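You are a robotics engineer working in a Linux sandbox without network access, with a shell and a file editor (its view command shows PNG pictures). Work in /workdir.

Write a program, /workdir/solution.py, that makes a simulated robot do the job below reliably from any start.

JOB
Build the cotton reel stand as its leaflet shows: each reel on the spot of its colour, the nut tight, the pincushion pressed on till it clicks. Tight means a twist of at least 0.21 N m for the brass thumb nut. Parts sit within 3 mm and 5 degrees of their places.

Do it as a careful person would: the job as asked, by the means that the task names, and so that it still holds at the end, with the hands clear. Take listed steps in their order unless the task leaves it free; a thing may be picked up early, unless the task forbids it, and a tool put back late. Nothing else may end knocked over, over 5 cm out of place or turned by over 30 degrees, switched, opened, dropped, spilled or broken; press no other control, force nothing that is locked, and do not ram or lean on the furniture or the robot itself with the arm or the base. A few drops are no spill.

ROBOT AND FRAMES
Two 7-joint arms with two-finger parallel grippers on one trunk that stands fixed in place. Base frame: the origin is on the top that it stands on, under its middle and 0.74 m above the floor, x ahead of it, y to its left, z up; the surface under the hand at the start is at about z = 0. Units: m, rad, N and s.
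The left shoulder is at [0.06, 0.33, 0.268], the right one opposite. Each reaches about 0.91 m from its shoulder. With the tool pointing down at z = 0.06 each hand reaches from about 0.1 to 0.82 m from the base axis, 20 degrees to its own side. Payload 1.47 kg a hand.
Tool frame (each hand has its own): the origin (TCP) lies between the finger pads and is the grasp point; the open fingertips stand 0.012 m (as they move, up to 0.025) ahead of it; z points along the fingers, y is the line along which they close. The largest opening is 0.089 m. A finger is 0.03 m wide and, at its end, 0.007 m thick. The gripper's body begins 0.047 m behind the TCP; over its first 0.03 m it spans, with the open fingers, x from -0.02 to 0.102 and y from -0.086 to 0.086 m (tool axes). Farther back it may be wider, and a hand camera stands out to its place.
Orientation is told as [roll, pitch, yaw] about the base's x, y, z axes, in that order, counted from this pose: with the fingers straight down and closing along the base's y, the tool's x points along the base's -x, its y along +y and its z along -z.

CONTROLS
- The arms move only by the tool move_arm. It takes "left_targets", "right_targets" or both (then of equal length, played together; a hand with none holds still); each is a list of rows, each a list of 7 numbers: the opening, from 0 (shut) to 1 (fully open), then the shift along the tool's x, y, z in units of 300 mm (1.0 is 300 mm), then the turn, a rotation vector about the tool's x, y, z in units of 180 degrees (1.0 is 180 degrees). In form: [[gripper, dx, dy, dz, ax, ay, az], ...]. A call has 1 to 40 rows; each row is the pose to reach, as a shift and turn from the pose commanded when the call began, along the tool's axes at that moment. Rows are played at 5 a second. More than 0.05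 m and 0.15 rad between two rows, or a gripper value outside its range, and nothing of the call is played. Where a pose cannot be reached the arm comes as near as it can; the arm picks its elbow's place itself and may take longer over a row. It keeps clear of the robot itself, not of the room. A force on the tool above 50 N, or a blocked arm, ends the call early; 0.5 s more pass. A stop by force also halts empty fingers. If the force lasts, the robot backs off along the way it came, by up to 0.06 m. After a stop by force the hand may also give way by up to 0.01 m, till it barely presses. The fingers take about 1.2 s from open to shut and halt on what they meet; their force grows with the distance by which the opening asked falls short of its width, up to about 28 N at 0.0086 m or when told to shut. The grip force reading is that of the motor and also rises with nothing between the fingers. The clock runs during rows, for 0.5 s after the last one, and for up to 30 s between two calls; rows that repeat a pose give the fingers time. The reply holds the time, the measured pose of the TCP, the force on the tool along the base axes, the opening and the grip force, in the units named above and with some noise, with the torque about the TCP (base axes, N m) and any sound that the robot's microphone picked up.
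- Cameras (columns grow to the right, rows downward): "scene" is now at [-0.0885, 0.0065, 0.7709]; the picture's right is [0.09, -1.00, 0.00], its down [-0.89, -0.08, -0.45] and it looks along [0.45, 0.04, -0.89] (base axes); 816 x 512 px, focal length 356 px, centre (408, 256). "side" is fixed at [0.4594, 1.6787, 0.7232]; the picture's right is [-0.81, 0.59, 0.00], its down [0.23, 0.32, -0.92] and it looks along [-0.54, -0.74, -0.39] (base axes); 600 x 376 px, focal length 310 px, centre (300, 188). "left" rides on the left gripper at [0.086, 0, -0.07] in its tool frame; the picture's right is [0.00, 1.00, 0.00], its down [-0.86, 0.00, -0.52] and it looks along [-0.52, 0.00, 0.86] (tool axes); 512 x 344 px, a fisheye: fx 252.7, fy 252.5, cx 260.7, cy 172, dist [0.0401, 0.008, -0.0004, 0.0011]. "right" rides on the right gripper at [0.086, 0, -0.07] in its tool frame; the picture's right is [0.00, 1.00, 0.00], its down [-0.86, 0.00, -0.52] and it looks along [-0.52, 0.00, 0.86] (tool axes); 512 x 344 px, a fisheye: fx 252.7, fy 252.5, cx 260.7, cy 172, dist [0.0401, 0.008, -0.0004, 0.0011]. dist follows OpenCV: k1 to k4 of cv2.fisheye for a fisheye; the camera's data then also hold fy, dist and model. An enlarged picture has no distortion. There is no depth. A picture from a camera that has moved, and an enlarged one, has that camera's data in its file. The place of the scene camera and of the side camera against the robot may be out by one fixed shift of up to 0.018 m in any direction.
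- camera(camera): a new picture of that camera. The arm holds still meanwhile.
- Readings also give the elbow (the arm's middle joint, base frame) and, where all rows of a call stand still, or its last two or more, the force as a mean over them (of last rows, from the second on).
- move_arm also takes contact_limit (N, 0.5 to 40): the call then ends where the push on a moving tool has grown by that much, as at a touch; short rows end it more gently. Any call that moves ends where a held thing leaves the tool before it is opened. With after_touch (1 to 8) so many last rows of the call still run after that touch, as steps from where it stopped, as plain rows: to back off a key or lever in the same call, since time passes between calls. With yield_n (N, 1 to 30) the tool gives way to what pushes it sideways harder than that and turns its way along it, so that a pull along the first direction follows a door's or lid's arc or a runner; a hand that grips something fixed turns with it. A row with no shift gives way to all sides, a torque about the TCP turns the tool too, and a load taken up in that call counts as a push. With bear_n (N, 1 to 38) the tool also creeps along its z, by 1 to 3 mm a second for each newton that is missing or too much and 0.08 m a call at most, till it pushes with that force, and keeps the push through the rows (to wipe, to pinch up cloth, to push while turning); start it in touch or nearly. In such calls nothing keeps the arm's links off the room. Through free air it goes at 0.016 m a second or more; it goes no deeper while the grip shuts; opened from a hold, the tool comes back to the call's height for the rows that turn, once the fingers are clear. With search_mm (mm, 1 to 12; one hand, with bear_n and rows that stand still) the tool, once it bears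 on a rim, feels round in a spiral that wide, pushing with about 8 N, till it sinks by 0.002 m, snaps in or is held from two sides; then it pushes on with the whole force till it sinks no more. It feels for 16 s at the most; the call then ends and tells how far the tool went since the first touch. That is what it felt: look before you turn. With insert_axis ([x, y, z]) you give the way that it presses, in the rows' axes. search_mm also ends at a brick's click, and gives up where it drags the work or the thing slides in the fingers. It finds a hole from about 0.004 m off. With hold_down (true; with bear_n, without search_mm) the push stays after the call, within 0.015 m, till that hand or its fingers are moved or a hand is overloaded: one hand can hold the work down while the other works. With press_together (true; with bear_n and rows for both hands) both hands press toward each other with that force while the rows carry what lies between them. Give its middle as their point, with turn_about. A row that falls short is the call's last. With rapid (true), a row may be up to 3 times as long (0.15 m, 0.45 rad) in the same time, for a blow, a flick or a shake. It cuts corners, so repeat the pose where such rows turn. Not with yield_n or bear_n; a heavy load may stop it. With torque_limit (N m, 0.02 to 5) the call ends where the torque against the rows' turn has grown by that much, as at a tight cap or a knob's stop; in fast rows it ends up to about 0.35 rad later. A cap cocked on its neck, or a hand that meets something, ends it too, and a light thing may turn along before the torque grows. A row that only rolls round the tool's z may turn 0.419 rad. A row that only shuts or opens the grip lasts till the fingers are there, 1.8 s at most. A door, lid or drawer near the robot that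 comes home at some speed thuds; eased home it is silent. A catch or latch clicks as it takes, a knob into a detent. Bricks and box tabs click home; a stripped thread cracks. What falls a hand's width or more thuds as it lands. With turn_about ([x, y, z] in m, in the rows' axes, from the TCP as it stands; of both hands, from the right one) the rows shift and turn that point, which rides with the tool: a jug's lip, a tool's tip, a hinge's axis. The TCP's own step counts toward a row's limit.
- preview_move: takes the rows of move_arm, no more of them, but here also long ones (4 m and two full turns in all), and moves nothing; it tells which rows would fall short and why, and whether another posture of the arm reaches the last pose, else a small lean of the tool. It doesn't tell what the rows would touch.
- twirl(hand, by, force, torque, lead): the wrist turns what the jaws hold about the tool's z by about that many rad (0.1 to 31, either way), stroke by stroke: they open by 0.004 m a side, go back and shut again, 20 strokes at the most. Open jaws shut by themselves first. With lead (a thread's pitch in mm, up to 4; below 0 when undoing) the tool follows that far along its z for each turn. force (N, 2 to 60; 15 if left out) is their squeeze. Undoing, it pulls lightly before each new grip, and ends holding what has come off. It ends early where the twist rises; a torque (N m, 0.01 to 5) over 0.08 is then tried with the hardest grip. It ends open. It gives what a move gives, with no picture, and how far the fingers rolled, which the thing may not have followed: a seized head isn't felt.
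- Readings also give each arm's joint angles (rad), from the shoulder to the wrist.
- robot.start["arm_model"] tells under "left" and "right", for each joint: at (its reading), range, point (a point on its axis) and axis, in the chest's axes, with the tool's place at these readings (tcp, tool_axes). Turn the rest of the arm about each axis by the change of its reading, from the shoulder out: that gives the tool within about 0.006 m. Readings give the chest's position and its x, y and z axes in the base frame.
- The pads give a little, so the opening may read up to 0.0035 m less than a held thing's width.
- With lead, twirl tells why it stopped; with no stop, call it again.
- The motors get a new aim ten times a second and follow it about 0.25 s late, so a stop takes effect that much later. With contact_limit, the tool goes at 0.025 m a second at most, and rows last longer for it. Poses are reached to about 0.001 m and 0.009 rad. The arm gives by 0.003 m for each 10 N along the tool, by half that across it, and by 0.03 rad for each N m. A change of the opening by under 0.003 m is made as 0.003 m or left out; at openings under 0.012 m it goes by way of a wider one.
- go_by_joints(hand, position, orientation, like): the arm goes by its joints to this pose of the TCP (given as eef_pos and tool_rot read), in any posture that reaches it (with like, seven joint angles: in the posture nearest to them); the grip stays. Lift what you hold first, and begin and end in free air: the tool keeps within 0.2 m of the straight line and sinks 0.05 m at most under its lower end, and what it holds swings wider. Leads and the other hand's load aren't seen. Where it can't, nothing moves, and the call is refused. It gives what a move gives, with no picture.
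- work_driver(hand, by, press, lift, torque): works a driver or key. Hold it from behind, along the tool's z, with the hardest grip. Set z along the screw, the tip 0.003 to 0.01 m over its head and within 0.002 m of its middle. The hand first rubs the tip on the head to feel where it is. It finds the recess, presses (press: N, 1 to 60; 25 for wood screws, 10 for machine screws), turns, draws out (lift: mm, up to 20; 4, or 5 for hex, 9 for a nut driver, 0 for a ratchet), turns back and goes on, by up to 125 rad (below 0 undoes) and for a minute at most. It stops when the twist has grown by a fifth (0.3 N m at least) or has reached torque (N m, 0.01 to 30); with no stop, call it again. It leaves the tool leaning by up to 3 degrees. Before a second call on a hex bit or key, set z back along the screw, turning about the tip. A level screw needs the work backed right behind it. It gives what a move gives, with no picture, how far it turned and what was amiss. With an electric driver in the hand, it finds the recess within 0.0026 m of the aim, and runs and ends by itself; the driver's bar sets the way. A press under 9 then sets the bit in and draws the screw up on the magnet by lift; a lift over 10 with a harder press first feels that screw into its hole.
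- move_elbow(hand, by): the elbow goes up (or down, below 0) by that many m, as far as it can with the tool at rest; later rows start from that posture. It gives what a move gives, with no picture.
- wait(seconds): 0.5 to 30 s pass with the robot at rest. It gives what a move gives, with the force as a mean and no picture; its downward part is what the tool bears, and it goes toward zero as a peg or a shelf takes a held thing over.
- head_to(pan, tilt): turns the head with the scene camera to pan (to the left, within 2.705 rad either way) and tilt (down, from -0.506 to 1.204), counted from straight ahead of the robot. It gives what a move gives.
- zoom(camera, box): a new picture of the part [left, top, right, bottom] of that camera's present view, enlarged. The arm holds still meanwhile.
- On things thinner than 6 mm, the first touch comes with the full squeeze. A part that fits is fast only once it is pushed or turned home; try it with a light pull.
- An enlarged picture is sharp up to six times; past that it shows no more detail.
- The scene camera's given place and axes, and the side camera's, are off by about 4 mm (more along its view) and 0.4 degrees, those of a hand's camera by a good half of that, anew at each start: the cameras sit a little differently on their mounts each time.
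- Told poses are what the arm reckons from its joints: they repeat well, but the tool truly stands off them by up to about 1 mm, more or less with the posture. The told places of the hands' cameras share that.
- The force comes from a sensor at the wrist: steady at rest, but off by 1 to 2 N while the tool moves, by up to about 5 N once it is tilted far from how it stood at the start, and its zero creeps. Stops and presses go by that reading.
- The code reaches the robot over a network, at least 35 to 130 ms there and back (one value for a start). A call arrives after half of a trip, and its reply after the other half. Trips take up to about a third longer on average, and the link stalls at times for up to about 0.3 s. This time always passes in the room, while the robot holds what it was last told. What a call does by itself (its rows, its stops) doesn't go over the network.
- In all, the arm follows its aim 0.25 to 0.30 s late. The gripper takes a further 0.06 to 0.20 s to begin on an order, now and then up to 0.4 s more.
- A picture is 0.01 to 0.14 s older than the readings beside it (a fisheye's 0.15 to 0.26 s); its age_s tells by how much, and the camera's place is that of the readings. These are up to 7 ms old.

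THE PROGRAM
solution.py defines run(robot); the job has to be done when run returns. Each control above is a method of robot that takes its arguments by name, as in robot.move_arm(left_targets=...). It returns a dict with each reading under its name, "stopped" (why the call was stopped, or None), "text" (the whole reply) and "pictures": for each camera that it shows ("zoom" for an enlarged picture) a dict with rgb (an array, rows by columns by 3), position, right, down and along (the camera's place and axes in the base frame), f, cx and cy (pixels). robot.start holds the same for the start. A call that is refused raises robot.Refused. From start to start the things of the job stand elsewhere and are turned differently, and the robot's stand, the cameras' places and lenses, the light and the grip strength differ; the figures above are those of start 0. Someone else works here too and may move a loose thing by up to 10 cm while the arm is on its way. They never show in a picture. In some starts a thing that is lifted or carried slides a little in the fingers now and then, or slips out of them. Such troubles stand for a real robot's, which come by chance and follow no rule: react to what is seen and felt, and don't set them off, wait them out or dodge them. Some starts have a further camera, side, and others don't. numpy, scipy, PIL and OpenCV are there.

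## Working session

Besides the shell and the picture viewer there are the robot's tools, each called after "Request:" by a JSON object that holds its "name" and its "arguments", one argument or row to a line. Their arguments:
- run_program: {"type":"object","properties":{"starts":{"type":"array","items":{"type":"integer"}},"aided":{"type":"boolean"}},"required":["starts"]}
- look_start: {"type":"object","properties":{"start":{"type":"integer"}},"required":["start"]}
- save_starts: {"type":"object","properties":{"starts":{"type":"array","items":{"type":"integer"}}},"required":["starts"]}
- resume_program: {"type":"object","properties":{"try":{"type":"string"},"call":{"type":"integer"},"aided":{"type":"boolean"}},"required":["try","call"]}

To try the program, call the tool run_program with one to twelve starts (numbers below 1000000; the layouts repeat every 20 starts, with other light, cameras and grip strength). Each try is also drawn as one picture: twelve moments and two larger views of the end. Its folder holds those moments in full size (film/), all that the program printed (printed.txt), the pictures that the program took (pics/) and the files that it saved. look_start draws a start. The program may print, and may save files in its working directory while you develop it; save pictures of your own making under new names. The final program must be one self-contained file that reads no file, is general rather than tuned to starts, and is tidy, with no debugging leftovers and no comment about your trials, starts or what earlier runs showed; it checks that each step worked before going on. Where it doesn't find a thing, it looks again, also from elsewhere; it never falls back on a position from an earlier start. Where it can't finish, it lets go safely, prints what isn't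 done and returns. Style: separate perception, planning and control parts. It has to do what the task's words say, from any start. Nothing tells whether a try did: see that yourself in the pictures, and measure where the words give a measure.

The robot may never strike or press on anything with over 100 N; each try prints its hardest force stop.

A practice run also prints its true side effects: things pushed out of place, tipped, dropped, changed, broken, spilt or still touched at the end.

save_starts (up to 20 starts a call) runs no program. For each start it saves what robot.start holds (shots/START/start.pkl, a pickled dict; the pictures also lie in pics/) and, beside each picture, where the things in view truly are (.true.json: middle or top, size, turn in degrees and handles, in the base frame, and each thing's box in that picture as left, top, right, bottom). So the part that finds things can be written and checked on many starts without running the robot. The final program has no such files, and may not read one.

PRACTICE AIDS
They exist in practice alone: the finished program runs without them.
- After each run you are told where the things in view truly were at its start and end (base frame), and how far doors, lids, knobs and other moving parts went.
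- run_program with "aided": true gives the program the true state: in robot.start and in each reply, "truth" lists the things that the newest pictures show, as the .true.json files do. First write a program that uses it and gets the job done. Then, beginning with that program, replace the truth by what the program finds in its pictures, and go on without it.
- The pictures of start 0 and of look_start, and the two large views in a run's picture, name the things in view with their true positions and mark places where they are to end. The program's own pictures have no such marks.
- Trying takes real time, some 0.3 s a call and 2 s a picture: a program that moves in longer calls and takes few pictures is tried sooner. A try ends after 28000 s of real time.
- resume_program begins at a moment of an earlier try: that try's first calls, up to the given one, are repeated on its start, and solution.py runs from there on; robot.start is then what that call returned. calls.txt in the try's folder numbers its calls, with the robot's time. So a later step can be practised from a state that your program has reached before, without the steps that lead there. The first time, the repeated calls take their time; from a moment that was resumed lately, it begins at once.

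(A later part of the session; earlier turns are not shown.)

View /workdir/runs/045_start227/film.png

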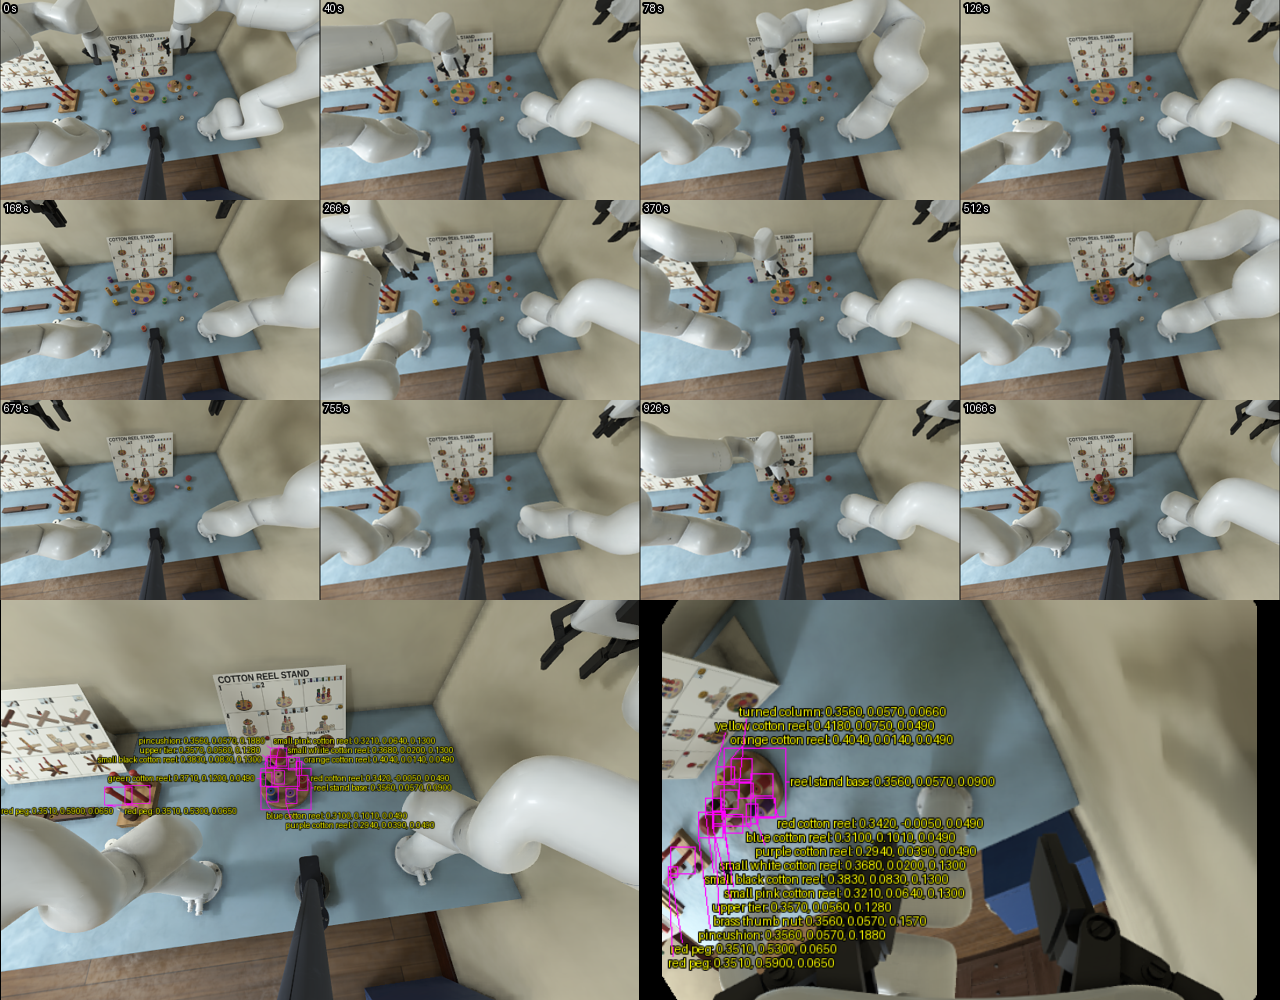

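```bash
cd /workdir; cat src/00_head.py
```

```text
"""Builds the cotton reel stand in the order of its leaflet.

The column goes on the rod, the six large reels on their spots, then the upper tier, the three
small reels, the thumb nut and the pincushion. The file has five parts: the kit's description,
perception, planning, control, and the job that ties them together. Units are m, rad and N.
"""
import copy
import itertools
import re
from dataclasses import dataclass, replace
from functools import lru_cache, partial
from typing import NamedTuple

import cv2
import numpy as np
from scipy.ndimage import maximum_filter1d
from scipy.optimize import least_squares
from scipy.spatial.distance import cdist
from scipy.spatial.transform import Rotation

# ======================================================================================
# The kit and the hand
# ======================================================================================

UP = np.array([0.0, 0.0, 1.0])


def turn(vector):
    """The rotation matrix of a rotation vector."""
    return cv2.Rodrigues(np.asarray(vector, float))[0]


def rotation_vector(matrix):
    return Rotation.from_matrix(matrix).as_rotvec()


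def wrap(angle):
    return (angle + np.pi) % (2 * np.pi) - np.pi


def heading(angle):
    """The level unit vector at this angle from the base's x."""
    return np.array([np.cos(angle), np.sin(angle), 0.0])


RING = np.array([heading(a) for a in np.arange(48) * np.pi / 24])
FLATS = 0.001                                   # a part on its side lies this much lower


def ball(centre, radius):
    """Six points that span a ball."""
    return centre + radius * np.vstack([np.eye(3), -np.eye(3)])


class Solid(NamedTuple):
    """A cone frustum, or a flat disc, parallel to the axis of its part."""
    material: str
    r0: float
    z0: float
    r1: float
    z1: float
    x: float = 0.0
    y: float = 0.0

    def placed(self, frame):
        """The solid of an upright part that stands at this frame."""
        x, y, rise = frame.point([self.x, self.y, 0.0])
        return self._replace(z0=self.z0 + rise, z1=self.z1 + rise, x=x, y=y)


@dataclass(frozen=True, eq=False)
class Shape:
    """A part, with its origin in the middle of its foot and z along its bore."""
    name: str
    solids: tuple
    radius: float
    height: float
    grip_width: float = 0.0
    grip_height: float = 0.0                    # where the finger pads take it
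    reversible: bool = True                     # both ends are alike
    pins: tuple = ()                            # (colour, x, y, z) of each spot with its pin
    leans: tuple = (np.pi / 2,)                 # how it may come to rest after a fall


@dataclass(frozen=True)
class Frame:
    """A place with its axes, which are the columns of a matrix."""
    origin: np.ndarray
    axes: np.ndarray

    def point(self, local):
        return self.origin + np.asarray(local) @ self.axes.T

    def carry(self, inner):
        """A frame or body that is given in this frame, as it lies outside of it."""
        return replace(inner, origin=self.point(inner.origin), axes=self.axes @ inner.axes)

    def inverse(self):
        return Frame(-self.origin @ self.axes, self.axes.T)

    def shifted(self, shift):
        return replace(self, origin=self.origin + shift)

    def at_height(self, z):
        return self.shifted(UP * (z - self.origin[2]))

    def turned(self, rotation, pivot):
        return replace(self, origin=pivot + rotation @ (self.origin - pivot),
                       axes=rotation @ self.axes)

    def towards(self, other, share):
        """The frame at this share of the straight way to another."""
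        return Frame(self.origin + share * (other.origin - self.origin),
                     self.axes @ turn(share * rotation_vector(self.axes.T @ other.axes)))

    def gap_to(self, other):
        """The distance and the angle between two frames."""
        return (np.linalg.norm(other.origin - self.origin),
                np.linalg.norm(rotation_vector(self.axes.T @ other.axes)))

    def is_near(self, other, distance=0.008, angle=0.12):
        return bool(np.all(np.less(self.gap_to(other), (distance, angle))))

    @property
    def yaw(self):
        return np.arctan2(-self.axes[0, 1], self.axes[1, 1])


@dataclass(frozen=True)
class Body(Frame):
    """A part at a place."""
    shape: Shape

    @property
    def middle(self):
        return self.point(UP * self.shape.height / 2)

    @property
    def upright(self):
        return self.axes[2, 2] > 0.95

    @property
    def bottom(self):
        """The z of its lowest point."""
        rise, spread = self.axes[2, 2], np.hypot(*self.axes[:2, 2])
        return self.origin[2] + min(0.0, *(z * rise - (r - FLATS) * spread
                                           for s in self.shape.solids
                                           for r, z in ((s.r0, s.z0), (s.r1, s.z1))))

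    def resting_on(self, level):
        return self.shifted(UP * (level - self.bottom))

    def facing(self, eye):
        """The same body; of two like ends, the one towards the eye is its top."""
        if self.shape.reversible and (eye - self.middle) @ self.axes[:, 2] < 0:
            return self.turned(turn(self.axes[:, 0] * np.pi), self.middle)
        return self

    def rim_points(self):
        """Points round its foot, its middle and its top."""
        return self.point(np.vstack([RING[::3] * self.shape.radius + UP * z
                                     for z in np.linspace(0, self.shape.height, 3)]))

    def posts(self):
        """Upright cylinders (x, y, radius, top) that hold it."""
        shape = self.shape
        if not self.upright:
            top = self.rim_points()[:, 2].max()
            return [(*self.point(UP * z)[:2], shape.radius, top)
                    for z in np.linspace(0, shape.height, 5)]
        solids = [s for s in shape.solids if s.z1 > s.z0] if shape.pins else [
            Solid("", shape.radius, 0.0, shape.radius, shape.height)]
        return [(*self.point([s.x, s.y, 0.0])[:2], max(s.r0, s.r1), self.origin[2] + s.z1)
                for s in solids]

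    def pin(self, colour):
        """The foot of the pin on the spot of this colour."""
        return next(self.point([x, y, z]) for name, x, y, z in self.shape.pins if name == colour)


def post_distances(posts, points, radii=0.0):
    """For each post, how near the nearest of the spheres is."""
    beside = np.hypot(points[:, :1] - posts[:, 0], points[:, 1:2] - posts[:, 1]) - posts[:, 2]
    above = points[:, 2:] - posts[:, 3]
    outside = np.where((beside > 0) & (above > 0), np.hypot(beside, above),
                       np.maximum(beside, above))
    return (outside - np.reshape(radii, (-1, 1))).min(0)


def _disc(material, radius, z, x=0.0, y=0.0):
    return Solid(material, radius, z, radius, z, x, y)


def _turned(material, *profile):
    return tuple(Solid(material, *a, *b) for a, b in zip(profile, profile[1:]))


def _reel(name, colour, radius, height, label):
    flange, thread = 0.0033, radius - 0.0014
    solids = (_turned("wood", (radius, 0.0008), (radius, flange))
              + _turned(colour, (thread, flange), (thread, height - flange))
              + _turned("wood", (radius, height - flange), (radius, height - 0.0008))
              + (_disc(colour, label, height), _disc("wood", 0.0049, height),
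                 _disc("bore", 0.0036, height)))
    return Shape(name, solids, radius, height, 2 * radius, 0.55 * height)


def _spots(colours, first, ring, radius, z, tip):
    """Coloured spots in a ring, each with a pin: their solids and their places."""
    angles = first + 2 * np.pi * np.arange(len(colours)) / len(colours)
    pins = tuple((c, ring * np.cos(a), ring * np.sin(a), z) for c, a in zip(colours, angles))
    solids = tuple(_disc(c, radius, z, x, y) for c, x, y, _ in pins)
    return solids + tuple(Solid("steel", 0.003, z, 0.003, tip, x, y) for _, x, y, _ in pins), pins


LARGE_COLOURS = ("red", "orange", "yellow", "green", "blue", "purple")
SMALL_COLOURS = ("white", "black", "pink")
BASE_TOP, BASE_PIN_TIP, ROD_TIP = 0.026, 0.060, 0.179
TIER_TOP, TIER_PIN_TIP = 0.008, 0.030
THREAD_PITCH_MM, THREAD_START = 1.25, 0.1575   # the nut slides freely down to its thread
CUSHION_SOCKET = 0.010

_base_spots, _base_pins = _spots(LARGE_COLOURS, 0.0, 0.064, 0.0192, BASE_TOP, BASE_PIN_TIP)
_tier_spots, _tier_pins = _spots(SMALL_COLOURS, np.pi / 6, 0.0372, 0.0155, TIER_TOP, TIER_PIN_TIP)

BASE = Shape("base", _turned("wood", (0.088, 0.003), (0.088, 0.021), (0.084, BASE_TOP))
             + _base_spots + _turned("steel", (0.004, BASE_TOP), (0.004, ROD_TIP)),
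             0.088, BASE_TOP, reversible=False, pins=_base_pins, leans=())
COLUMN = Shape("column", _turned("wood", (0.013, 0.001), (0.013, 0.079))
               + (_disc("bore", 0.0043, 0.08),), 0.013, 0.08, 0.026, 0.071)
TIER = Shape("upper tier", _turned("wood", (0.054, 0.0008), (0.054, 0.0072)) + _tier_spots
             + _turned("wood", (0.0115, TIER_TOP), (0.0115, 0.044))
             + (_disc("bore", 0.0043, 0.044),), 0.054, 0.044, 0.023, 0.037, False, _tier_pins, ())
NUT = Shape("thumb nut", _turned("brass", (0.009, 0.0), (0.009, 0.004))
            + _turned("brass", (0.0146, 0.004), (0.0146, 0.014))
            + (_disc("thread", 0.0043, 0.0), _disc("thread", 0.0043, 0.014)),
            0.015, 0.014, 0.030, 0.014, False, leans=(np.pi / 2, np.pi))
CUSHION = Shape("pincushion", _turned("wood", (0.0204, 0.0), (0.0204, 0.0117))
                + _turned("velvet", (0.0208, 0.0117), (0.0238, 0.0184), (0.0226, 0.0288),
                          (0.0122, 0.0372)), 0.024, 0.038, 0.048, 0.016, False, leans=(1.85, np.pi))
LARGE_REELS = {c: _reel(f"{c} reel", c, 0.016, 0.045, 0.0129) for c in LARGE_COLOURS}
SMALL_REELS = {c: _reel(f"small {c} reel", c, 0.013, 0.032, 0.010) for c in SMALL_COLOURS}
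LOOSE_PARTS = (COLUMN, *LARGE_REELS.values(), TIER, *SMALL_REELS.values(), NUT, CUSHION)
ON_THE_ROD = {COLUMN: BASE_TOP, TIER: BASE_TOP + COLUMN.height,
              NUT: BASE_TOP + COLUMN.height + TIER.height, CUSHION: ROD_TIP - CUSHION_SOCKET}
SPOT_COLOUR = {shape: colour for colour, shape in (LARGE_REELS | SMALL_REELS).items()}
HOST = {shape: BASE if step <= LOOSE_PARTS.index(TIER) else TIER
        for step, shape in enumerate(LOOSE_PARTS)}


def seat_on(host, shape):
    """A part at its place on the base or the tier."""
    if shape in ON_THE_ROD:
        return Body(host.at_height(ON_THE_ROD[shape]).origin, host.axes, shape)
    return Body(host.pin(SPOT_COLOUR[shape]), host.axes, shape)


LEAFLET_WIDTH, LEAFLET_HEIGHT, LEAFLET_LEAN = 0.425, 0.265, 0.155


def leaflet_distances(foot, points):
    """How far points are from a leaflet and the room behind it, by the middle of its foot."""
    x, y, z = np.moveaxis(points - foot, -1, 0)
    before = (z * LEAFLET_LEAN - x * LEAFLET_HEIGHT) / np.hypot(LEAFLET_LEAN, LEAFLET_HEIGHT)
    return np.max([before, abs(y) - LEAFLET_WIDTH / 2, z - LEAFLET_HEIGHT], axis=0)


TOOL_DOWN = np.diag([-1.0, 1.0, -1.0])
FULL_OPENING = 0.0888
FINGER_TIP = 0.0235                             # ahead of the TCP
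PAD = np.array([0.0, 0.0, 0.012])               # the point of the pads that is put on a part
HAND_CAMERA = Frame(np.array([0.0857, 0.0, -0.070]),
                    turn([0.0, -0.5437, 0.0]) @ turn(UP * np.pi / 2))


def finger_boxes(opening):
    """Fingers and their links as (low corner, high corner) in the tool's frame."""
    half = opening / 2
    one = (((-0.015, half, 0.005), (0.015, half + 0.007, FINGER_TIP)),
           ((-0.008, half, 0.005), (0.008, half + 0.015, 0.015)),
           ((-0.016, half, -0.016), (0.016, half + 0.015, 0.005)),
           ((-0.015, half - 0.002, -0.047), (0.015, half + 0.022, -0.016)),
           ((-0.007, half + 0.015, -0.075), (0.007, min(half + 0.051, 0.087), -0.032)))
    other = tuple(((x0, -y1, z0), (x1, -y0, z1)) for (x0, y0, z0), (x1, y1, z1) in one)
    return one + other


HAND_BOXES = (((-0.025, -0.052, -0.085), (0.025, 0.052, -0.047)),       # housing
              ((-0.032, -0.050, -0.120), (0.032, 0.050, -0.085)),
              ((-0.038, -0.046, -0.150), (0.038, 0.046, -0.120)),
              ((-0.057, -0.017, -0.126), (-0.030, 0.017, -0.080)),      # block on its back
              ((0.035, -0.006, -0.130), (0.080, 0.006, -0.090)),        # camera stalk
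              ((0.074, -0.018, -0.102), (0.110, 0.018, -0.064)))        # camera
```

```bash
cd /workdir; cat src/40_task.py
```

```text
# ======================================================================================
# The job
# ======================================================================================

ATTEMPTS = 7
RELAYS = 5                                      # moves that may be needed to get at one part
REFUSALS = 8                                    # ways that are offered to the robot in a row
PARKED, LOOKOUT = (0.7, 0.48), (-0.35, 0.55)    # how far out and how high an idle arm is
EASY_REACH, BUILDING_REACH = 0.35, 0.58         # from the shoulder to the stand
STAND_SURROUND = 0.2                            # within this, the stand may hem a part in
TOUCH_FORCE, SLIDE_FORCE = 8.0, 10.0
PRESS_FORCES = (22.0, 30.0, 38.0)
PUSH_WIDTH = 0.013                              # the fingertips straddle the rod
HEIGHT_TOLERANCE, TWIST_TOLERANCE = 0.003, 0.045
NUT_TORQUE, LEAST_NUT_TORQUE = 0.32, 0.22       # aimed at, and accepted from a weak grip


class Unfinished(Exception):
    """The job can't be taken any further."""


def to_seat(world, arm, held):
    return seatings(held, world.seat(held.shape)) if arm.calibrated else []


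class Job:
    """Builds the stand step by step. Between two steps both arms are parked."""

    def __init__(self, robot):
        self.link = Link(robot)
        self.head = Head(self.link)
        self.arms = [Arm(self.link, side) for side in ("left", "right")]
        self.world = World()
        self.tight = self.pressed = False

    def build(self):
        self.look_round()
        for shape in LOOSE_PARTS:
            self.persist(self.clear_ahead, shape)
        for shape in LOOSE_PARTS:
            self.persist(self.mount, shape)
            if shape in (TIER, NUT):
                self.persist(self.square_tier)
            if shape is NUT:
                self.persist(self.tighten)
        self.persist(self.press_home)

    def undone(self):
        left = [f"the {shape.name} is not in its place" for shape in self.world.loose()]
        return (left + ["the nut is not tight"] * (not self.tight)
                + ["the pincushion is not pressed on"] * (not self.pressed))

    def persist(self, step, *arguments):
        """Repeats a step till it works."""
        for arm in self.arms:
            arm.refused.clear()
        for _ in range(ATTEMPTS):
            try:
                return step(*arguments)
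            except Mishap as mishap:
                print(f"Trying again: {mishap}.")
                self.withdraw()
        raise Unfinished(f"{ATTEMPTS} attempts at one step failed")

    # ---- Getting about ---------------------------------------------------------------

    def other(self, arm):
        return self.arms[1 - self.arms.index(arm)]

    def arms_by_ease(self):
        """The arms, from the one that has the stand most easily in reach."""
        base = self.world.parts[BASE].origin
        return sorted(self.arms, key=lambda arm: abs(arm.chain.reach(base) - EASY_REACH))

    def builders(self):
        return [arm for arm in self.arms_by_ease() if arm.calibrated]

    def obstacles(self, arm, without=None, world=None):
        return Obstacles.of(world or self.world, arm.chain, self.other(arm).posture,
                            arm.held.shape if arm.held else without, arm.refused)

    def planner(self, arm):
        width = open_width(arm.held, RELEASE_CLEARANCE) if arm.held else arm.opening
        return Planner(arm.chain, self.obstacles(arm), width, arm.held)

    def go(self, arm, targets):
        """Takes the arm to above the best of the targets; returns the way, or None."""
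        for _ in range(REFUSALS):
            way = next(self.planner(arm).ways(arm.posture, arm.pose, targets), None)
            if way is None or arm.follow(way):
                return way
        return None

    def rest(self, arm, place=PARKED):
        targets = rest_poses(arm.chain, *place)
        while not (any(arm.pose.is_near(t.pose) for t in targets) or self.go(arm, targets)):
            if not self.back_out(arm):
                raise Mishap(f"the {arm.side} arm has no way to its rest")
        arm.trail.clear()
        level = self.planner(arm).level_elbow(arm.posture)
        if level and abs(arm.posture.joints[2]) > 0.15:
            arm.take_posture(level)

    def back_out(self, arm):
        """Undoes the last leg of the way by which the arm came; tells whether there was room."""
        if not arm.trail:
            return False
        leg = arm.trail[-1]
        if isinstance(leg[0], Frame):
            leg = line(arm.pose, leg[0]) + leg[1:]
            if not self.planner(arm).trace(arm.posture, leg):
                return False
        return arm.take(leg) and bool(arm.trail.pop())

    def rest_both(self, place=PARKED):
        """Parks both arms, first the one whose hand is lower."""
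        for arm in sorted(self.arms, key=lambda arm: arm.pose.origin[2]):
            self.rest(arm, place)

    def withdraw(self):
        """After a mishap, takes the hands up and away from whatever they were at."""
        for arm in self.arms:
            try:
                if arm.held and not arm.holds(arm.held):
                    self.world.note_drop(arm.pose.carry(arm.held).resting_on(0.0))
                    arm.held = None
                if not arm.held and arm.width == 0:
                    arm.set_width(arm.opening + 2 * RELEASE_CLEARANCE)
                if arm.pose.origin[2] < 0.22:
                    arm.rise(min(0.22 - arm.pose.origin[2], LOOK_RISE))
                if not arm.held:
                    self.rest(arm)
            except Mishap as mishap:
                print(f"While withdrawing: {mishap}.")

    # ---- Finding things --------------------------------------------------------------

    def look_round(self):
        """Learns the room, finds every part and calibrates the cameras."""
        self.persist(self.find_room)
        self.persist(self.find_base)
        for arm in self.arms:
            self.persist(self.calibrate, arm)
        self.persist(self.align_head)
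        self.persist(self.rest_both)
        for shape in LOOSE_PARTS:
            if shape not in self.world.parts:
                self.persist(self.sweep, shape)

    def find_room(self):
        for pan in (-0.12, -0.35, 0.1):
            self.head.aim(pan)
            self.world.read_room(self.head.look())
            if self.world.walls:
                return
        raise Unfinished("the ends of the table can't be seen")

    def survey(self):
        """A sharp picture of the table from the head, with the arms out of its way."""
        self.rest_both(LOOKOUT)
        self.world.read_room(self.head.look())
        right = max(self.world.walls[1], -0.75)
        return self.head.look_closely(np.array([(x, y, 0.0) for x in (0.0, 0.68)
                                                for y in (right, 0.6)]))

    def find_base(self):
        self.world.read_table(self.head.view_of(self.survey()))
        if BASE not in self.world.parts:
            self.sweep(BASE)

    def align_head(self):
        """Corrects the told place of the head's camera by the base, and reads the table anew."""
        picture, base = self.survey(), self.world.parts[BASE]
        view = self.head.view_of(picture)
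        for seen, score in sightings(view, resting_poses(BASE)):
            shift = base.origin - fit_resting(view, seen, loose_height=True).body.origin
            if score > SEEN and np.linalg.norm(shift) < 0.03:
                self.head.shift = shift
        self.world.read_table(self.head.view_of(picture))

    def calibrate(self, arm):
        """Finds how the hand's camera sits on its mount, from views of the bare base.

        An arm that is too far from the base for that only hands parts over.
        """
        self.find_lost()
        far = arm.chain.reach(self.world.parts[BASE].origin) > BUILDING_REACH
        if far and arm is not self.arms_by_ease()[0]:
            return
        self.rest(self.other(arm))
        views, fits = [], []
        for quarter in range(4):
            base = self.world.parts[BASE]
            if not self.go(arm, calibration_viewpoints(arm.chain, base, quarter)):
                continue
            view = arm.look(ball(base.middle, 1.25 * BASE.radius))
            if self.world.spot(view, [BASE]):
                views.append(view)
                fits.append(fit_resting(view, self.world.parts[BASE], loose_height=True))
        if len(views) < 2:
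            self.world.lost.add(BASE)
            raise Mishap(f"the {arm.side} hand did not see the base twice")
        mount_error, base, miss = calibrate(views, fits)
        if miss > 0.0005:
            raise Mishap(f"the {arm.side} hand's views of the base disagree")
        arm.mount_error, arm.calibrated = mount_error, True
        self.world.note(base)

    def find_lost(self):
        """Looks for parts that have gone from their places: from the head, then with the hands.

        Any other part that does not show upright may have been knocked over.
        """
        world = self.world
        if world.lost:
            world.fallen |= world.lost
            view, wanted = self.head.view_of(self.survey()), {*world.lost, *world.loose()}
            unseen = wanted - world.spot(view, wanted)
            if unseen - world.fallen:
                world.fallen |= unseen
                world.spot(view, wanted)
            while world.lost:
                self.sweep(next(iter(world.lost)))
            self.rest_both()

    def sweep(self, shape):
        """Looks over the table with the hands, first where the arms hide it from the head."""
        near = [arm.chain.shoulder * [1.5, 1.4, 0.0] for arm in self.arms]
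        if shape in self.world.parts:
            near = [self.world.parts[shape].origin]
        for point in search_points(self.world, near):
            for arm in sorted(self.arms, key=lambda arm: arm.chain.reach(point)):
                self.rest(self.other(arm))
                if self.go(arm, viewpoints(point, YAWS[::2], 0.3, 0.13)):
                    view = arm.look(ball(point, 0.3))
                    if shape in self.world.spot(view, {shape, *self.world.loose()}):
                        return self.rest(arm)
                    break
        raise Unfinished(f"the {shape.name} can't be found")

    # ---- Taking a part ---------------------------------------------------------------

    def holder(self):
        return next((arm for arm in self.arms if arm.held), None)

    def plan_fetch(self, world, shape, destinations):
        """The best way to a part from which an arm can go on to destinations(arm, held).

        Returns the arm and its way, or None.
        """
        body = world.parts[shape]
        obstacles = {arm: self.obstacles(arm, shape, world) for arm in self.arms}
        options = itertools.product((FINGER_CLEARANCE, RELEASE_CLEARANCE), grasps(body))
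        for clearance, group in options:
            ways = {arm: way_to_fetch(arm.chain, obstacles[arm], arm.posture, body, group,
                                      clearance, partial(destinations, arm)) for arm in self.arms}
            if any(ways.values()):
                return min((item for item in ways.items() if item[1]), key=lambda i: i[1].cost)
        return None

    def fetch(self, shape, destinations):
        """Takes a part with an arm that can go on to destinations(arm, held); None if none can."""
        for _ in range(REFUSALS):
            plan = self.plan_fetch(self.world, shape, destinations)
            if plan is None:
                return None
            arm, way = plan
            arm.set_width(way.opening)
            if arm.follow(way):
                self.grasp(arm, self.world.parts[shape], way.target)
                return arm
            self.rest(arm)
        raise Mishap(f"the robot refused every way to the {shape.name}")

    def grasp(self, arm, expected, planned):
        """From above a part, looks at it, goes down and grips it."""
        shape, world = expected.shape, self.world
        if shape not in world.spot(arm.look(ball(expected.middle, 0.12)), world.loose()):
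            world.lost.add(shape)
            raise Mishap(f"the {shape.name} is not where it was")
        body = world.parts[shape]
        if abs(body.axes[2, 2] - expected.axes[2, 2]) > 0.5:
            raise Mishap(f"the {shape.name} rests another way up than it seemed")
        target = min(itertools.chain(*grasps(body)), key=lambda pose: sum(pose.gap_to(planned)))
        planner = Planner(arm.chain, self.obstacles(arm, shape), arm.width)
        if not target.is_near(planned, 0.02, 0.2) or planner.crowding(target, 0.001) == np.inf:
            raise Mishap(f"things round the {shape.name} have moved")
        arm.travel(line(arm.pose, target.shifted(UP * 0.055)))
        if arm.feel_towards(target, TOUCH_FORCE)["stopped"]:
            raise Mishap(f"the fingers met something beside the {shape.name}")
        self.measure_between_fingers(arm, body)
        arm.set_width(0.0)
        if not arm.holds(in_hand(target, body)):
            raise Mishap(f"the fingers did not close on the {shape.name}")
        arm.held = self.measure_between_fingers(arm, body)
        arm.rise(LOOK_RISE)

    def measure_between_fingers(self, arm, body):
        """The part in the tool's frame. Where its edges show badly, its colours have to do."""
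        view = arm.look(ball(body.middle, 1.5 * max(body.shape.radius, body.shape.height / 2)))
        in_front = self.world.nearer_than(body, view.camera.position)
        fit = fit_resting(view, body, in_front)
        if fit.support > TRACKED and fit.body.is_near(body, 0.007):
            return in_hand(view.tool, fit.body)
        if resemblance(view, body, in_front=in_front).item() > GLIMPSED:
            return in_hand(view.tool, body)
        raise Mishap(f"the {body.shape.name} is not between the fingers")

    def carry(self, shape, destinations):
        """Takes a part to above one of destinations(arm, held); returns the way, or None."""
        arm = self.holder() or self.fetch(shape, destinations)
        return arm and self.go(arm, destinations(arm, arm.held))

    def move_aside(self, shape):
        """Puts a part on a free spot, upright if that can be done; tells whether it could."""
        world = self.world
        spots = free_spots(shape, world, self.obstacles(self.arms_by_ease()[0]),
                           [arm.chain for arm in self.arms])
        for lean in (0.0,) if world.parts[shape].upright else (0.0, *shape.leans):
            way = self.carry(shape, lambda _, held: set_downs(held, spots, lean))
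            if way:
                arm = self.holder()
                arm.travel(line(arm.pose, way.target.shifted(UP * 0.03)))
                arm.feel_towards(way.target.shifted(UP * -0.003), TOUCH_FORCE / 2)
                world.note(arm.pose.carry(arm.held).resting_on(0.0))
                arm.let_go(FINGER_CLEARANCE)
                arm.rise(LOOK_RISE)
                self.rest(arm)
                return True
        return False

    def make_room(self, shape):
        """Moves a part to where it is easier to take, or else a part that is in its way."""
        self.find_lost()
        arm = self.holder()
        for part in [arm.held.shape] if arm else [shape, *self.world.neighbours(shape)]:
            if self.move_aside(part):
                return
            if self.holder():
                raise Mishap(f"the {part.name} can't be set down")
        self.world.lost.add(shape)
        raise Mishap(f"the {shape.name} can't be moved")

    def will_be_hemmed_in(self, shape):
        """Whether the stand, built up to this part's turn, will leave no way to take it."""
        future = self.world.at_turn_of(shape)
        apart = np.linalg.norm(future.parts[shape].origin - future.parts[BASE].origin)
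        return apart < STAND_SURROUND and not self.plan_fetch(future, shape,
                                                              partial(to_seat, future))

    def clear_ahead(self, shape):
        """Moves a part away from the stand while that is still possible."""
        for _ in range(RELAYS):
            self.find_lost()
            if self.holder() or self.will_be_hemmed_in(shape):
                self.make_room(shape)
            else:
                break

    # ---- Putting a part in its place -------------------------------------------------

    def bring(self, shape):
        """Takes a part to above its pin, if need be by way of free spots; returns the way."""
        for _ in range(RELAYS):
            arm = self.holder()
            hands_fit = arm is None or arm.held.shape is shape
            way = hands_fit and self.carry(shape, partial(to_seat, self.world))
            if way:
                return way
            self.make_room(shape)
        raise Mishap(f"neither arm can bring the {shape.name} to its place")

    def mount(self, shape):
        """Puts a part on its pin, unless it has slipped on to it, and checks that it is there."""
        world = self.world
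        if shape in world.mounted:
            return self.rest_both()
        if shape in world.lost and BASE not in world.lost:
            aside = np.linalg.norm((world.parts[shape].origin - world.seat(shape).origin)[:2])
            if aside < 0.02 and self.is_in_place(self.builders()[0], shape):
                return self.rest_both()
        self.find_lost()
        way, arm = self.bring(shape), self.holder()
        self.link.heard_click = False
        self.slide_down(arm, self.line_up(arm, way))
        arm.let_go(RELEASE_CLEARANCE)
        world.note_drop(world.seat(shape))
        arm.rise(LOOK_RISE if shape is not COLUMN else 0.11)
        if not self.is_in_place(arm, shape):
            raise Mishap(f"the {shape.name} is not in its place")
        return self.rest_both()

    def line_up(self, arm, way):
        """Over the pin, measures both the stand and the held part; returns where to let go."""
        shape, world = arm.held.shape, self.world
        if not arm.holds(arm.held):
            raise Mishap(f"the {shape.name} slipped out of the fingers")
        foot = way.target.carry(arm.held).origin[2]
        view = arm.look(np.vstack([world.parts[HOST[shape]].rim_points(),
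                                   arm.pose.carry(arm.held).rim_points()]))
        fit = fit_held(view, arm.held)
        if fit.support > TRACKED and not view.tool.carry(arm.held).is_near(fit.body, 0.001, 0.03):
            arm.held = in_hand(view.tool, fit.body)
        self.track(view, HOST[shape], view.tool.carry(arm.held))
        goal = seating(arm.held, world.seat(shape).at_height(foot), way.target.yaw)
        arm.travel(line(arm.pose, goal.shifted(UP * (entry_height(shape) + 0.005 - foot))))
        return goal

    def track(self, view, host, cover=None):
        """Makes sure that the stand is where it was, and measures it anew."""
        if not self.world.track(view, host, cover):
            if not self.world.spot(view, [BASE]):
                self.world.lost.add(BASE)
            raise Mishap("the stand is not where it was")

    def slide_down(self, arm, goal):
        """Lowers the held part on its pin and feels for the way where it catches.

        A part that wedges well down its pin is left to slide the rest once it is let go.
        """
        shape = arm.held.shape
        threaded = min(entry_height(shape) - 0.015, landing_height(shape) + 0.035)
        low_enough = max(threaded, goal.carry(arm.held).origin[2] + HEIGHT_TOLERANCE)
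        for _ in range(4):
            arm.feel_towards(goal, SLIDE_FORCE)
            if not arm.holds(arm.held):
                raise Mishap(f"the {shape.name} slipped out of the fingers")
            if arm.measured_pose.carry(arm.held).origin[2] < low_enough:
                return
            arm.feel_round()
            goal = arm.pose.at_height(goal.origin[2])
        raise Mishap(f"the {shape.name} does not slide down")

    def inspect(self, arm, shape, height):
        """A part on its pin, seen from several sides till it shows at this height; or None."""
        world, body = self.world, None
        seat = world.seat(shape)
        points = np.vstack([world.parts[HOST[shape]].rim_points(), seat.rim_points()])
        overhead = shape is not COLUMN and np.linalg.norm(arm.pose.origin - seat.origin) < 0.15
        for third in range(-1 if overhead else 0, 3):
            if third < 0 or self.go(arm, inspection_viewpoints(seat, third)):
                view = arm.look(points)
                seen = world.confirm(view, shape, height)
                if not seen and world.track(view, HOST[shape], world.seat(shape)):
                    seen = world.confirm(view, shape, height)
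                body = seen or body
                if body and body.origin[2] < height + HEIGHT_TOLERANCE:
                    break
        return body

    def is_in_place(self, arm, shape):
        """Checks in pictures that a part sits on its pin; one that hangs high gets a push."""
        world = self.world
        height = landing_height(shape)
        body = self.inspect(arm, shape, height)
        if body and body.origin[2] > height + HEIGHT_TOLERANCE:
            self.push_on(self.stand_over(body, PUSH_WIDTH), body, SLIDE_FORCE)
            raise Mishap(f"the {shape.name} hung on its pin")
        if body:
            world.mounted.add(shape)
            world.note(replace(body, origin=world.seat(shape).at_height(height).origin))
        return body is not None

    # ---- Fastening -------------------------------------------------------------------

    def stand_over(self, body, width, grip=None):
        """Brings a hand, opened this wide, right over a part on the stand; returns the arm.

        From there the pads can go straight down to the z of a grip, if one is given.
        """
        shape = body.shape
        height = max(body.origin[2] + shape.height, entry_height(shape)) + 0.035
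        for arm in self.builders():
            self.rest(self.other(arm))
            arm.set_width(width)
            end = self.world.seat(shape).at_height(grip or height).origin
            if self.go(arm, [Target(tool_pose(end, yaw), 0.0, height - end[2]) for yaw in YAWS]):
                self.track(arm.look(self.world.parts[HOST[shape]].rim_points()), HOST[shape])
                top = self.world.seat(shape).at_height(height - 0.01).origin
                arm.travel([tool_pose(top, arm.pose.yaw)])
                return arm
        raise Mishap(f"neither arm can stand over the {shape.name}")

    def push_on(self, arm, body, force):
        """Pushes on a part's top with the fingertips, and lifts them off again."""
        start = arm.pose
        touching = start.at_height(body.origin[2] + body.shape.height + FINGER_TIP)
        arm.travel(line(start, touching.shifted(UP * 0.005)))
        arm.feel_towards(touching.shifted(UP * -0.015), force, step=0.002)
        arm.travel(line(arm.pose, start))

    def grip_on_stand(self, body):
        """Brings a hand's open fingers round a part on the stand; returns the arm."""
        shape, grip = body.shape, body.origin[2] + body.shape.grip_height
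        arm = self.stand_over(body, shape.grip_width + 2 * RELEASE_CLEARANCE, grip)
        if arm.feel_towards(arm.pose.at_height(grip + PAD[2]), TOUCH_FORCE)["stopped"]:
            raise Mishap(f"the fingers met something beside the {shape.name}")
        return arm

    def square_tier(self):
        """Turns the tier, by its hub or by a reel, till its spots line up with the base's.

        The grip itself may turn it, so it is measured while it is held.
        """
        world = self.world
        self.find_lost()
        if abs(world.tier_twist()) < TWIST_TOLERANCE:
            return
        handle = next(iter(world.riders(TIER)), world.parts[TIER])
        arm = self.grip_on_stand(handle)
        arm.set_width(0.0)
        for _ in range(4):
            self.track(arm.look(world.parts[TIER].rim_points()), TIER)
            if abs(world.tier_twist()) < TWIST_TOLERANCE / 3:
                break
            back, pivot = turn(UP * -world.tier_twist()), world.seat(TIER).origin
            arm.travel(line(arm.pose, arm.pose.turned(back, pivot)))
            world.note(world.parts[TIER].turned(back, pivot))
        arm.set_width(handle.shape.grip_width + 2 * RELEASE_CLEARANCE)
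        arm.rise(0.06)
        self.track(arm.look(world.parts[TIER].rim_points()), TIER)
        if abs(world.tier_twist()) > TWIST_TOLERANCE:
            raise Mishap("the upper tier is still turned")
        self.rest(arm)

    def press_home(self):
        """Presses the pincushion on till it clicks."""
        self.find_lost()
        cushion = self.world.parts[CUSHION]
        arm = self.stand_over(cushion, PUSH_WIDTH)
        for force in PRESS_FORCES:
            if not self.link.heard_click:
                self.push_on(arm, cushion, force)
        if not self.link.heard_click:
            raise Mishap("the pincushion did not click")
        self.pressed = True
        self.rest(arm)

    def tighten(self):
        """Runs the nut down its thread till it takes the torque."""
        world = self.world
        self.find_lost()
        arm = self.grip_on_stand(world.parts[NUT])
        took_torque = arm.screw_down(NUT_TORQUE) >= LEAST_NUT_TORQUE
        arm.rise(0.06)
        nut = self.inspect(arm, NUT, ON_THE_ROD[NUT])
        if nut:
            world.note(nut.at_height(max(nut.origin[2], ON_THE_ROD[NUT])))
        if not (took_torque and nut and nut.origin[2] < ON_THE_ROD[NUT] + HEIGHT_TOLERANCE):
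            raise Mishap("the nut is not tight yet")
        self.tight = True
        self.rest(arm)

    def let_go_safely(self):
        """Stands whatever is held on the table and takes the hands away."""
        arm = self.holder()
        try:
            if arm:
                self.make_room(arm.held.shape)
        except Mishap as mishap:
            print(f"Could not set the part down: {mishap}.")
        self.withdraw()


def run(robot):
    job = Job(robot)
    try:
        job.build()
    except Unfinished as reason:
        job.let_go_safely()
        print(f"Stopped because {reason}. Not done: {'; '.join(job.undone())}.")
    else:
        print("The stand is built.")
```

```bash
cd /workdir; sed -n 76,90p runs/045_start227/trace.txt | cut -c1-260; grep -n "^ *33[0-9]\|^ *34[0-9]" runs/045_start227/calls.txt | cut -c1-330; cat runs/045_start227/miss.txt | cut -c1-900 | head -40
```

```text
[326  539.9]     judge 0.91
[329  546.6] == mount small white reel
[335  566.5] grasp right tilt -0.3 yaw 135 [ 0.132  -0.1803  0.    ]
[339  571.6]     measure small wh sup 0.98 n 255 d [0.2, -0.0, 0.1] rot [0.0, 0.0, 0.0]
[341  573.2]     measure small wh sup 0.89 n 223 d [0.3, -0.1, 0.1] rot [0.0, 0.0, 0.0]
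[342  575.0] == aside small white reel
[342  575.0] !! MISHAP the small white reel can't be set down
[343  585.0]   * move_arm {} [0.1319, -0.1685, 0.1613] F [-0.2, -0.1, -0.1] open 0.0252 right joints allow a turn about the tool's z of: [1.222, -6.283] | the right upper arm leant on something, up to 60 N | hardest press of base, trunk or arm so far: 60 N | s
[343  585.0] !! MISHAP the right arm was stopped: stopped in row 3 (right hand): the arm was blocked (upper arm on something outside); the commanded pose is now the measured one
[343  585.0] == mount small white reel
[346  588.6]     line_up small wh sup 0.88 n 230 d [-0.4, 0.0, 0.3] rot [0.1, 0.0, -0.0]
[346  588.6]     track upper ti sup 0.89 n 67 d [0.4, -1.3, 0.0] rot [0.0, 0.0, -0.3]
[351  594.0]     confirm small wh sup 0.97 n 270 d [1.1, -0.3, -0.6] rot [0.0, 0.0, 0.0]
[351  594.0]     judge 0.99
[360  606.2] == mount small black reel
330:330 557.6 s move_arm
331:331 557.6 s preview_move
332:332 560.0 s move_arm
333:333 561.9 s go_by_joints
334:334 562.0 s preview_move
335:335 566.5 s move_arm
336:336 566.5 s zoom
337:337 568.5 s move_arm
338:338 571.6 s move_arm
339:339 571.7 s zoom
340:340 573.2 s move_arm
341:341 573.3 s zoom
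342:342 575.0 s move_arm
343:343 585.0 s move_arm
344:344 585.2 s preview_move
345:345 588.6 s move_arm
346:346 588.7 s zoom
347:347 590.0 s move_arm
348:348 591.2 s move_arm
349:349 592.5 s move_arm
4 right take 1 0.4 0.1 0.2 0.0 0.0 0.2
7 right take 7 0.1 -0.1 -0.5 2.0 -2.0 5.0
9 left take 8 -0.4 0.1 -0.4 -4.3 -2.5 -1.6
17 right take 12 -1.2 -0.1 0.2 3.0 -0.0 -3.2
20 left take 10 -0.0 0.9 -0.7 4.4 -0.5 0.7
23 left take 9 -0.8 0.2 -0.3 1.3 4.8 -2.4
26 left take 15 0.2 -0.4 0.4 -1.5 -1.7 -0.3
29 left take 15 -0.6 -0.0 0.1 -2.4 2.7 -2.4
32 left take 14 -0.8 -0.2 0.4 2.0 -0.0 -0.2
35 right take 7 -0.5 0.5 -0.4 -2.1 -4.0 1.2
38 right take 7 -0.1 0.2 -0.2 -1.1 3.0 -0.2
41 right take 6 -0.5 -0.0 -0.0 -1.8 -0.8 4.1
44 right take 9 0.1 -0.2 -0.3 -2.3 -1.6 -1.8
47 right take 12 -0.2 -0.1 -0.6 -1.0 4.5 0.0
50 right take 3 -0.4 0.1 -0.2 -1.6 2.3 0.3
53 right take 15 0.0 0.0 -0.4 -2.3 -1.6 -2.1
56 right take 14 -0.1 -0.4 -0.9 3.3 -4.2 -0.4
59 left take 7 -0.5 -0.3 0.1 -0.0 2.0 1.8
68 right take 8 -0.4 0.2 0.4 2.0 -0.0 -0.2
71 left take 7 -0.2 -0.1 -0.2 0.0 -2.0 3.8
75 left take 10 -0.1 -0.1 -0.2 -2.0 -2.0 -2.2
78 left grasp 1 -0.2 0.1 0.1 -0.0 -0.0 -2.2
83 left rise 3 -0.0 -0.1 -0.1 0.0 -0.0 0.8
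85 left take 13 34.1 157.8 -98.1 3.2 0.8 0.8
87 left rise 1 0.0 0.0 0.0 -1.0 -0.0 -0.0
89 left take 11 0.4 -0.5 0.4 2.0 -0.0 -1.2
92 left take 7 -0.6 -0.2 0.3 0.0 -0.0 0.8
95 right take 7 -0.6 -0.1 0.3 -0.0 0.0 -0.2
104 left take 7 -0.5 0.1 -0.3 -0.0 -1.0 -0.2
107 right take 7 -0.6 -0.7 -0.1 2.0 -2.0 -1.2
111 left take 10 -0.2 0.1 -0.5 -1.9 0.1 -0.2
114 left take 1 0.2 -0.3 -0.2 -0.0 -2.0 -0.2
116 left grasp 1 -0.5 0.5 -0.0 0.0 -2.0 1.8
121 left rise 3 0.1 0.2 -0.3 0.0 -2.0 1.8
123 left take 12 -0.4 0.1 1.0 0.4 0.9 -0.2
125 left line_up 1 -0.5 -0.3 -0.5 -2.9 0.9 -0.2
128 left rise 3 0.9 0.6 0.2 -1.9 0.9 1.8
130 left take 1 0.3 -0.4 -0.6 1.1 4.2 -2.4
133 left take 24 -0.0 -0.1 0.4 -0.0 3.0 3.2
136 left take 17 0.3 0.9 -0.0 -2.0 -0.3 -4.1
```

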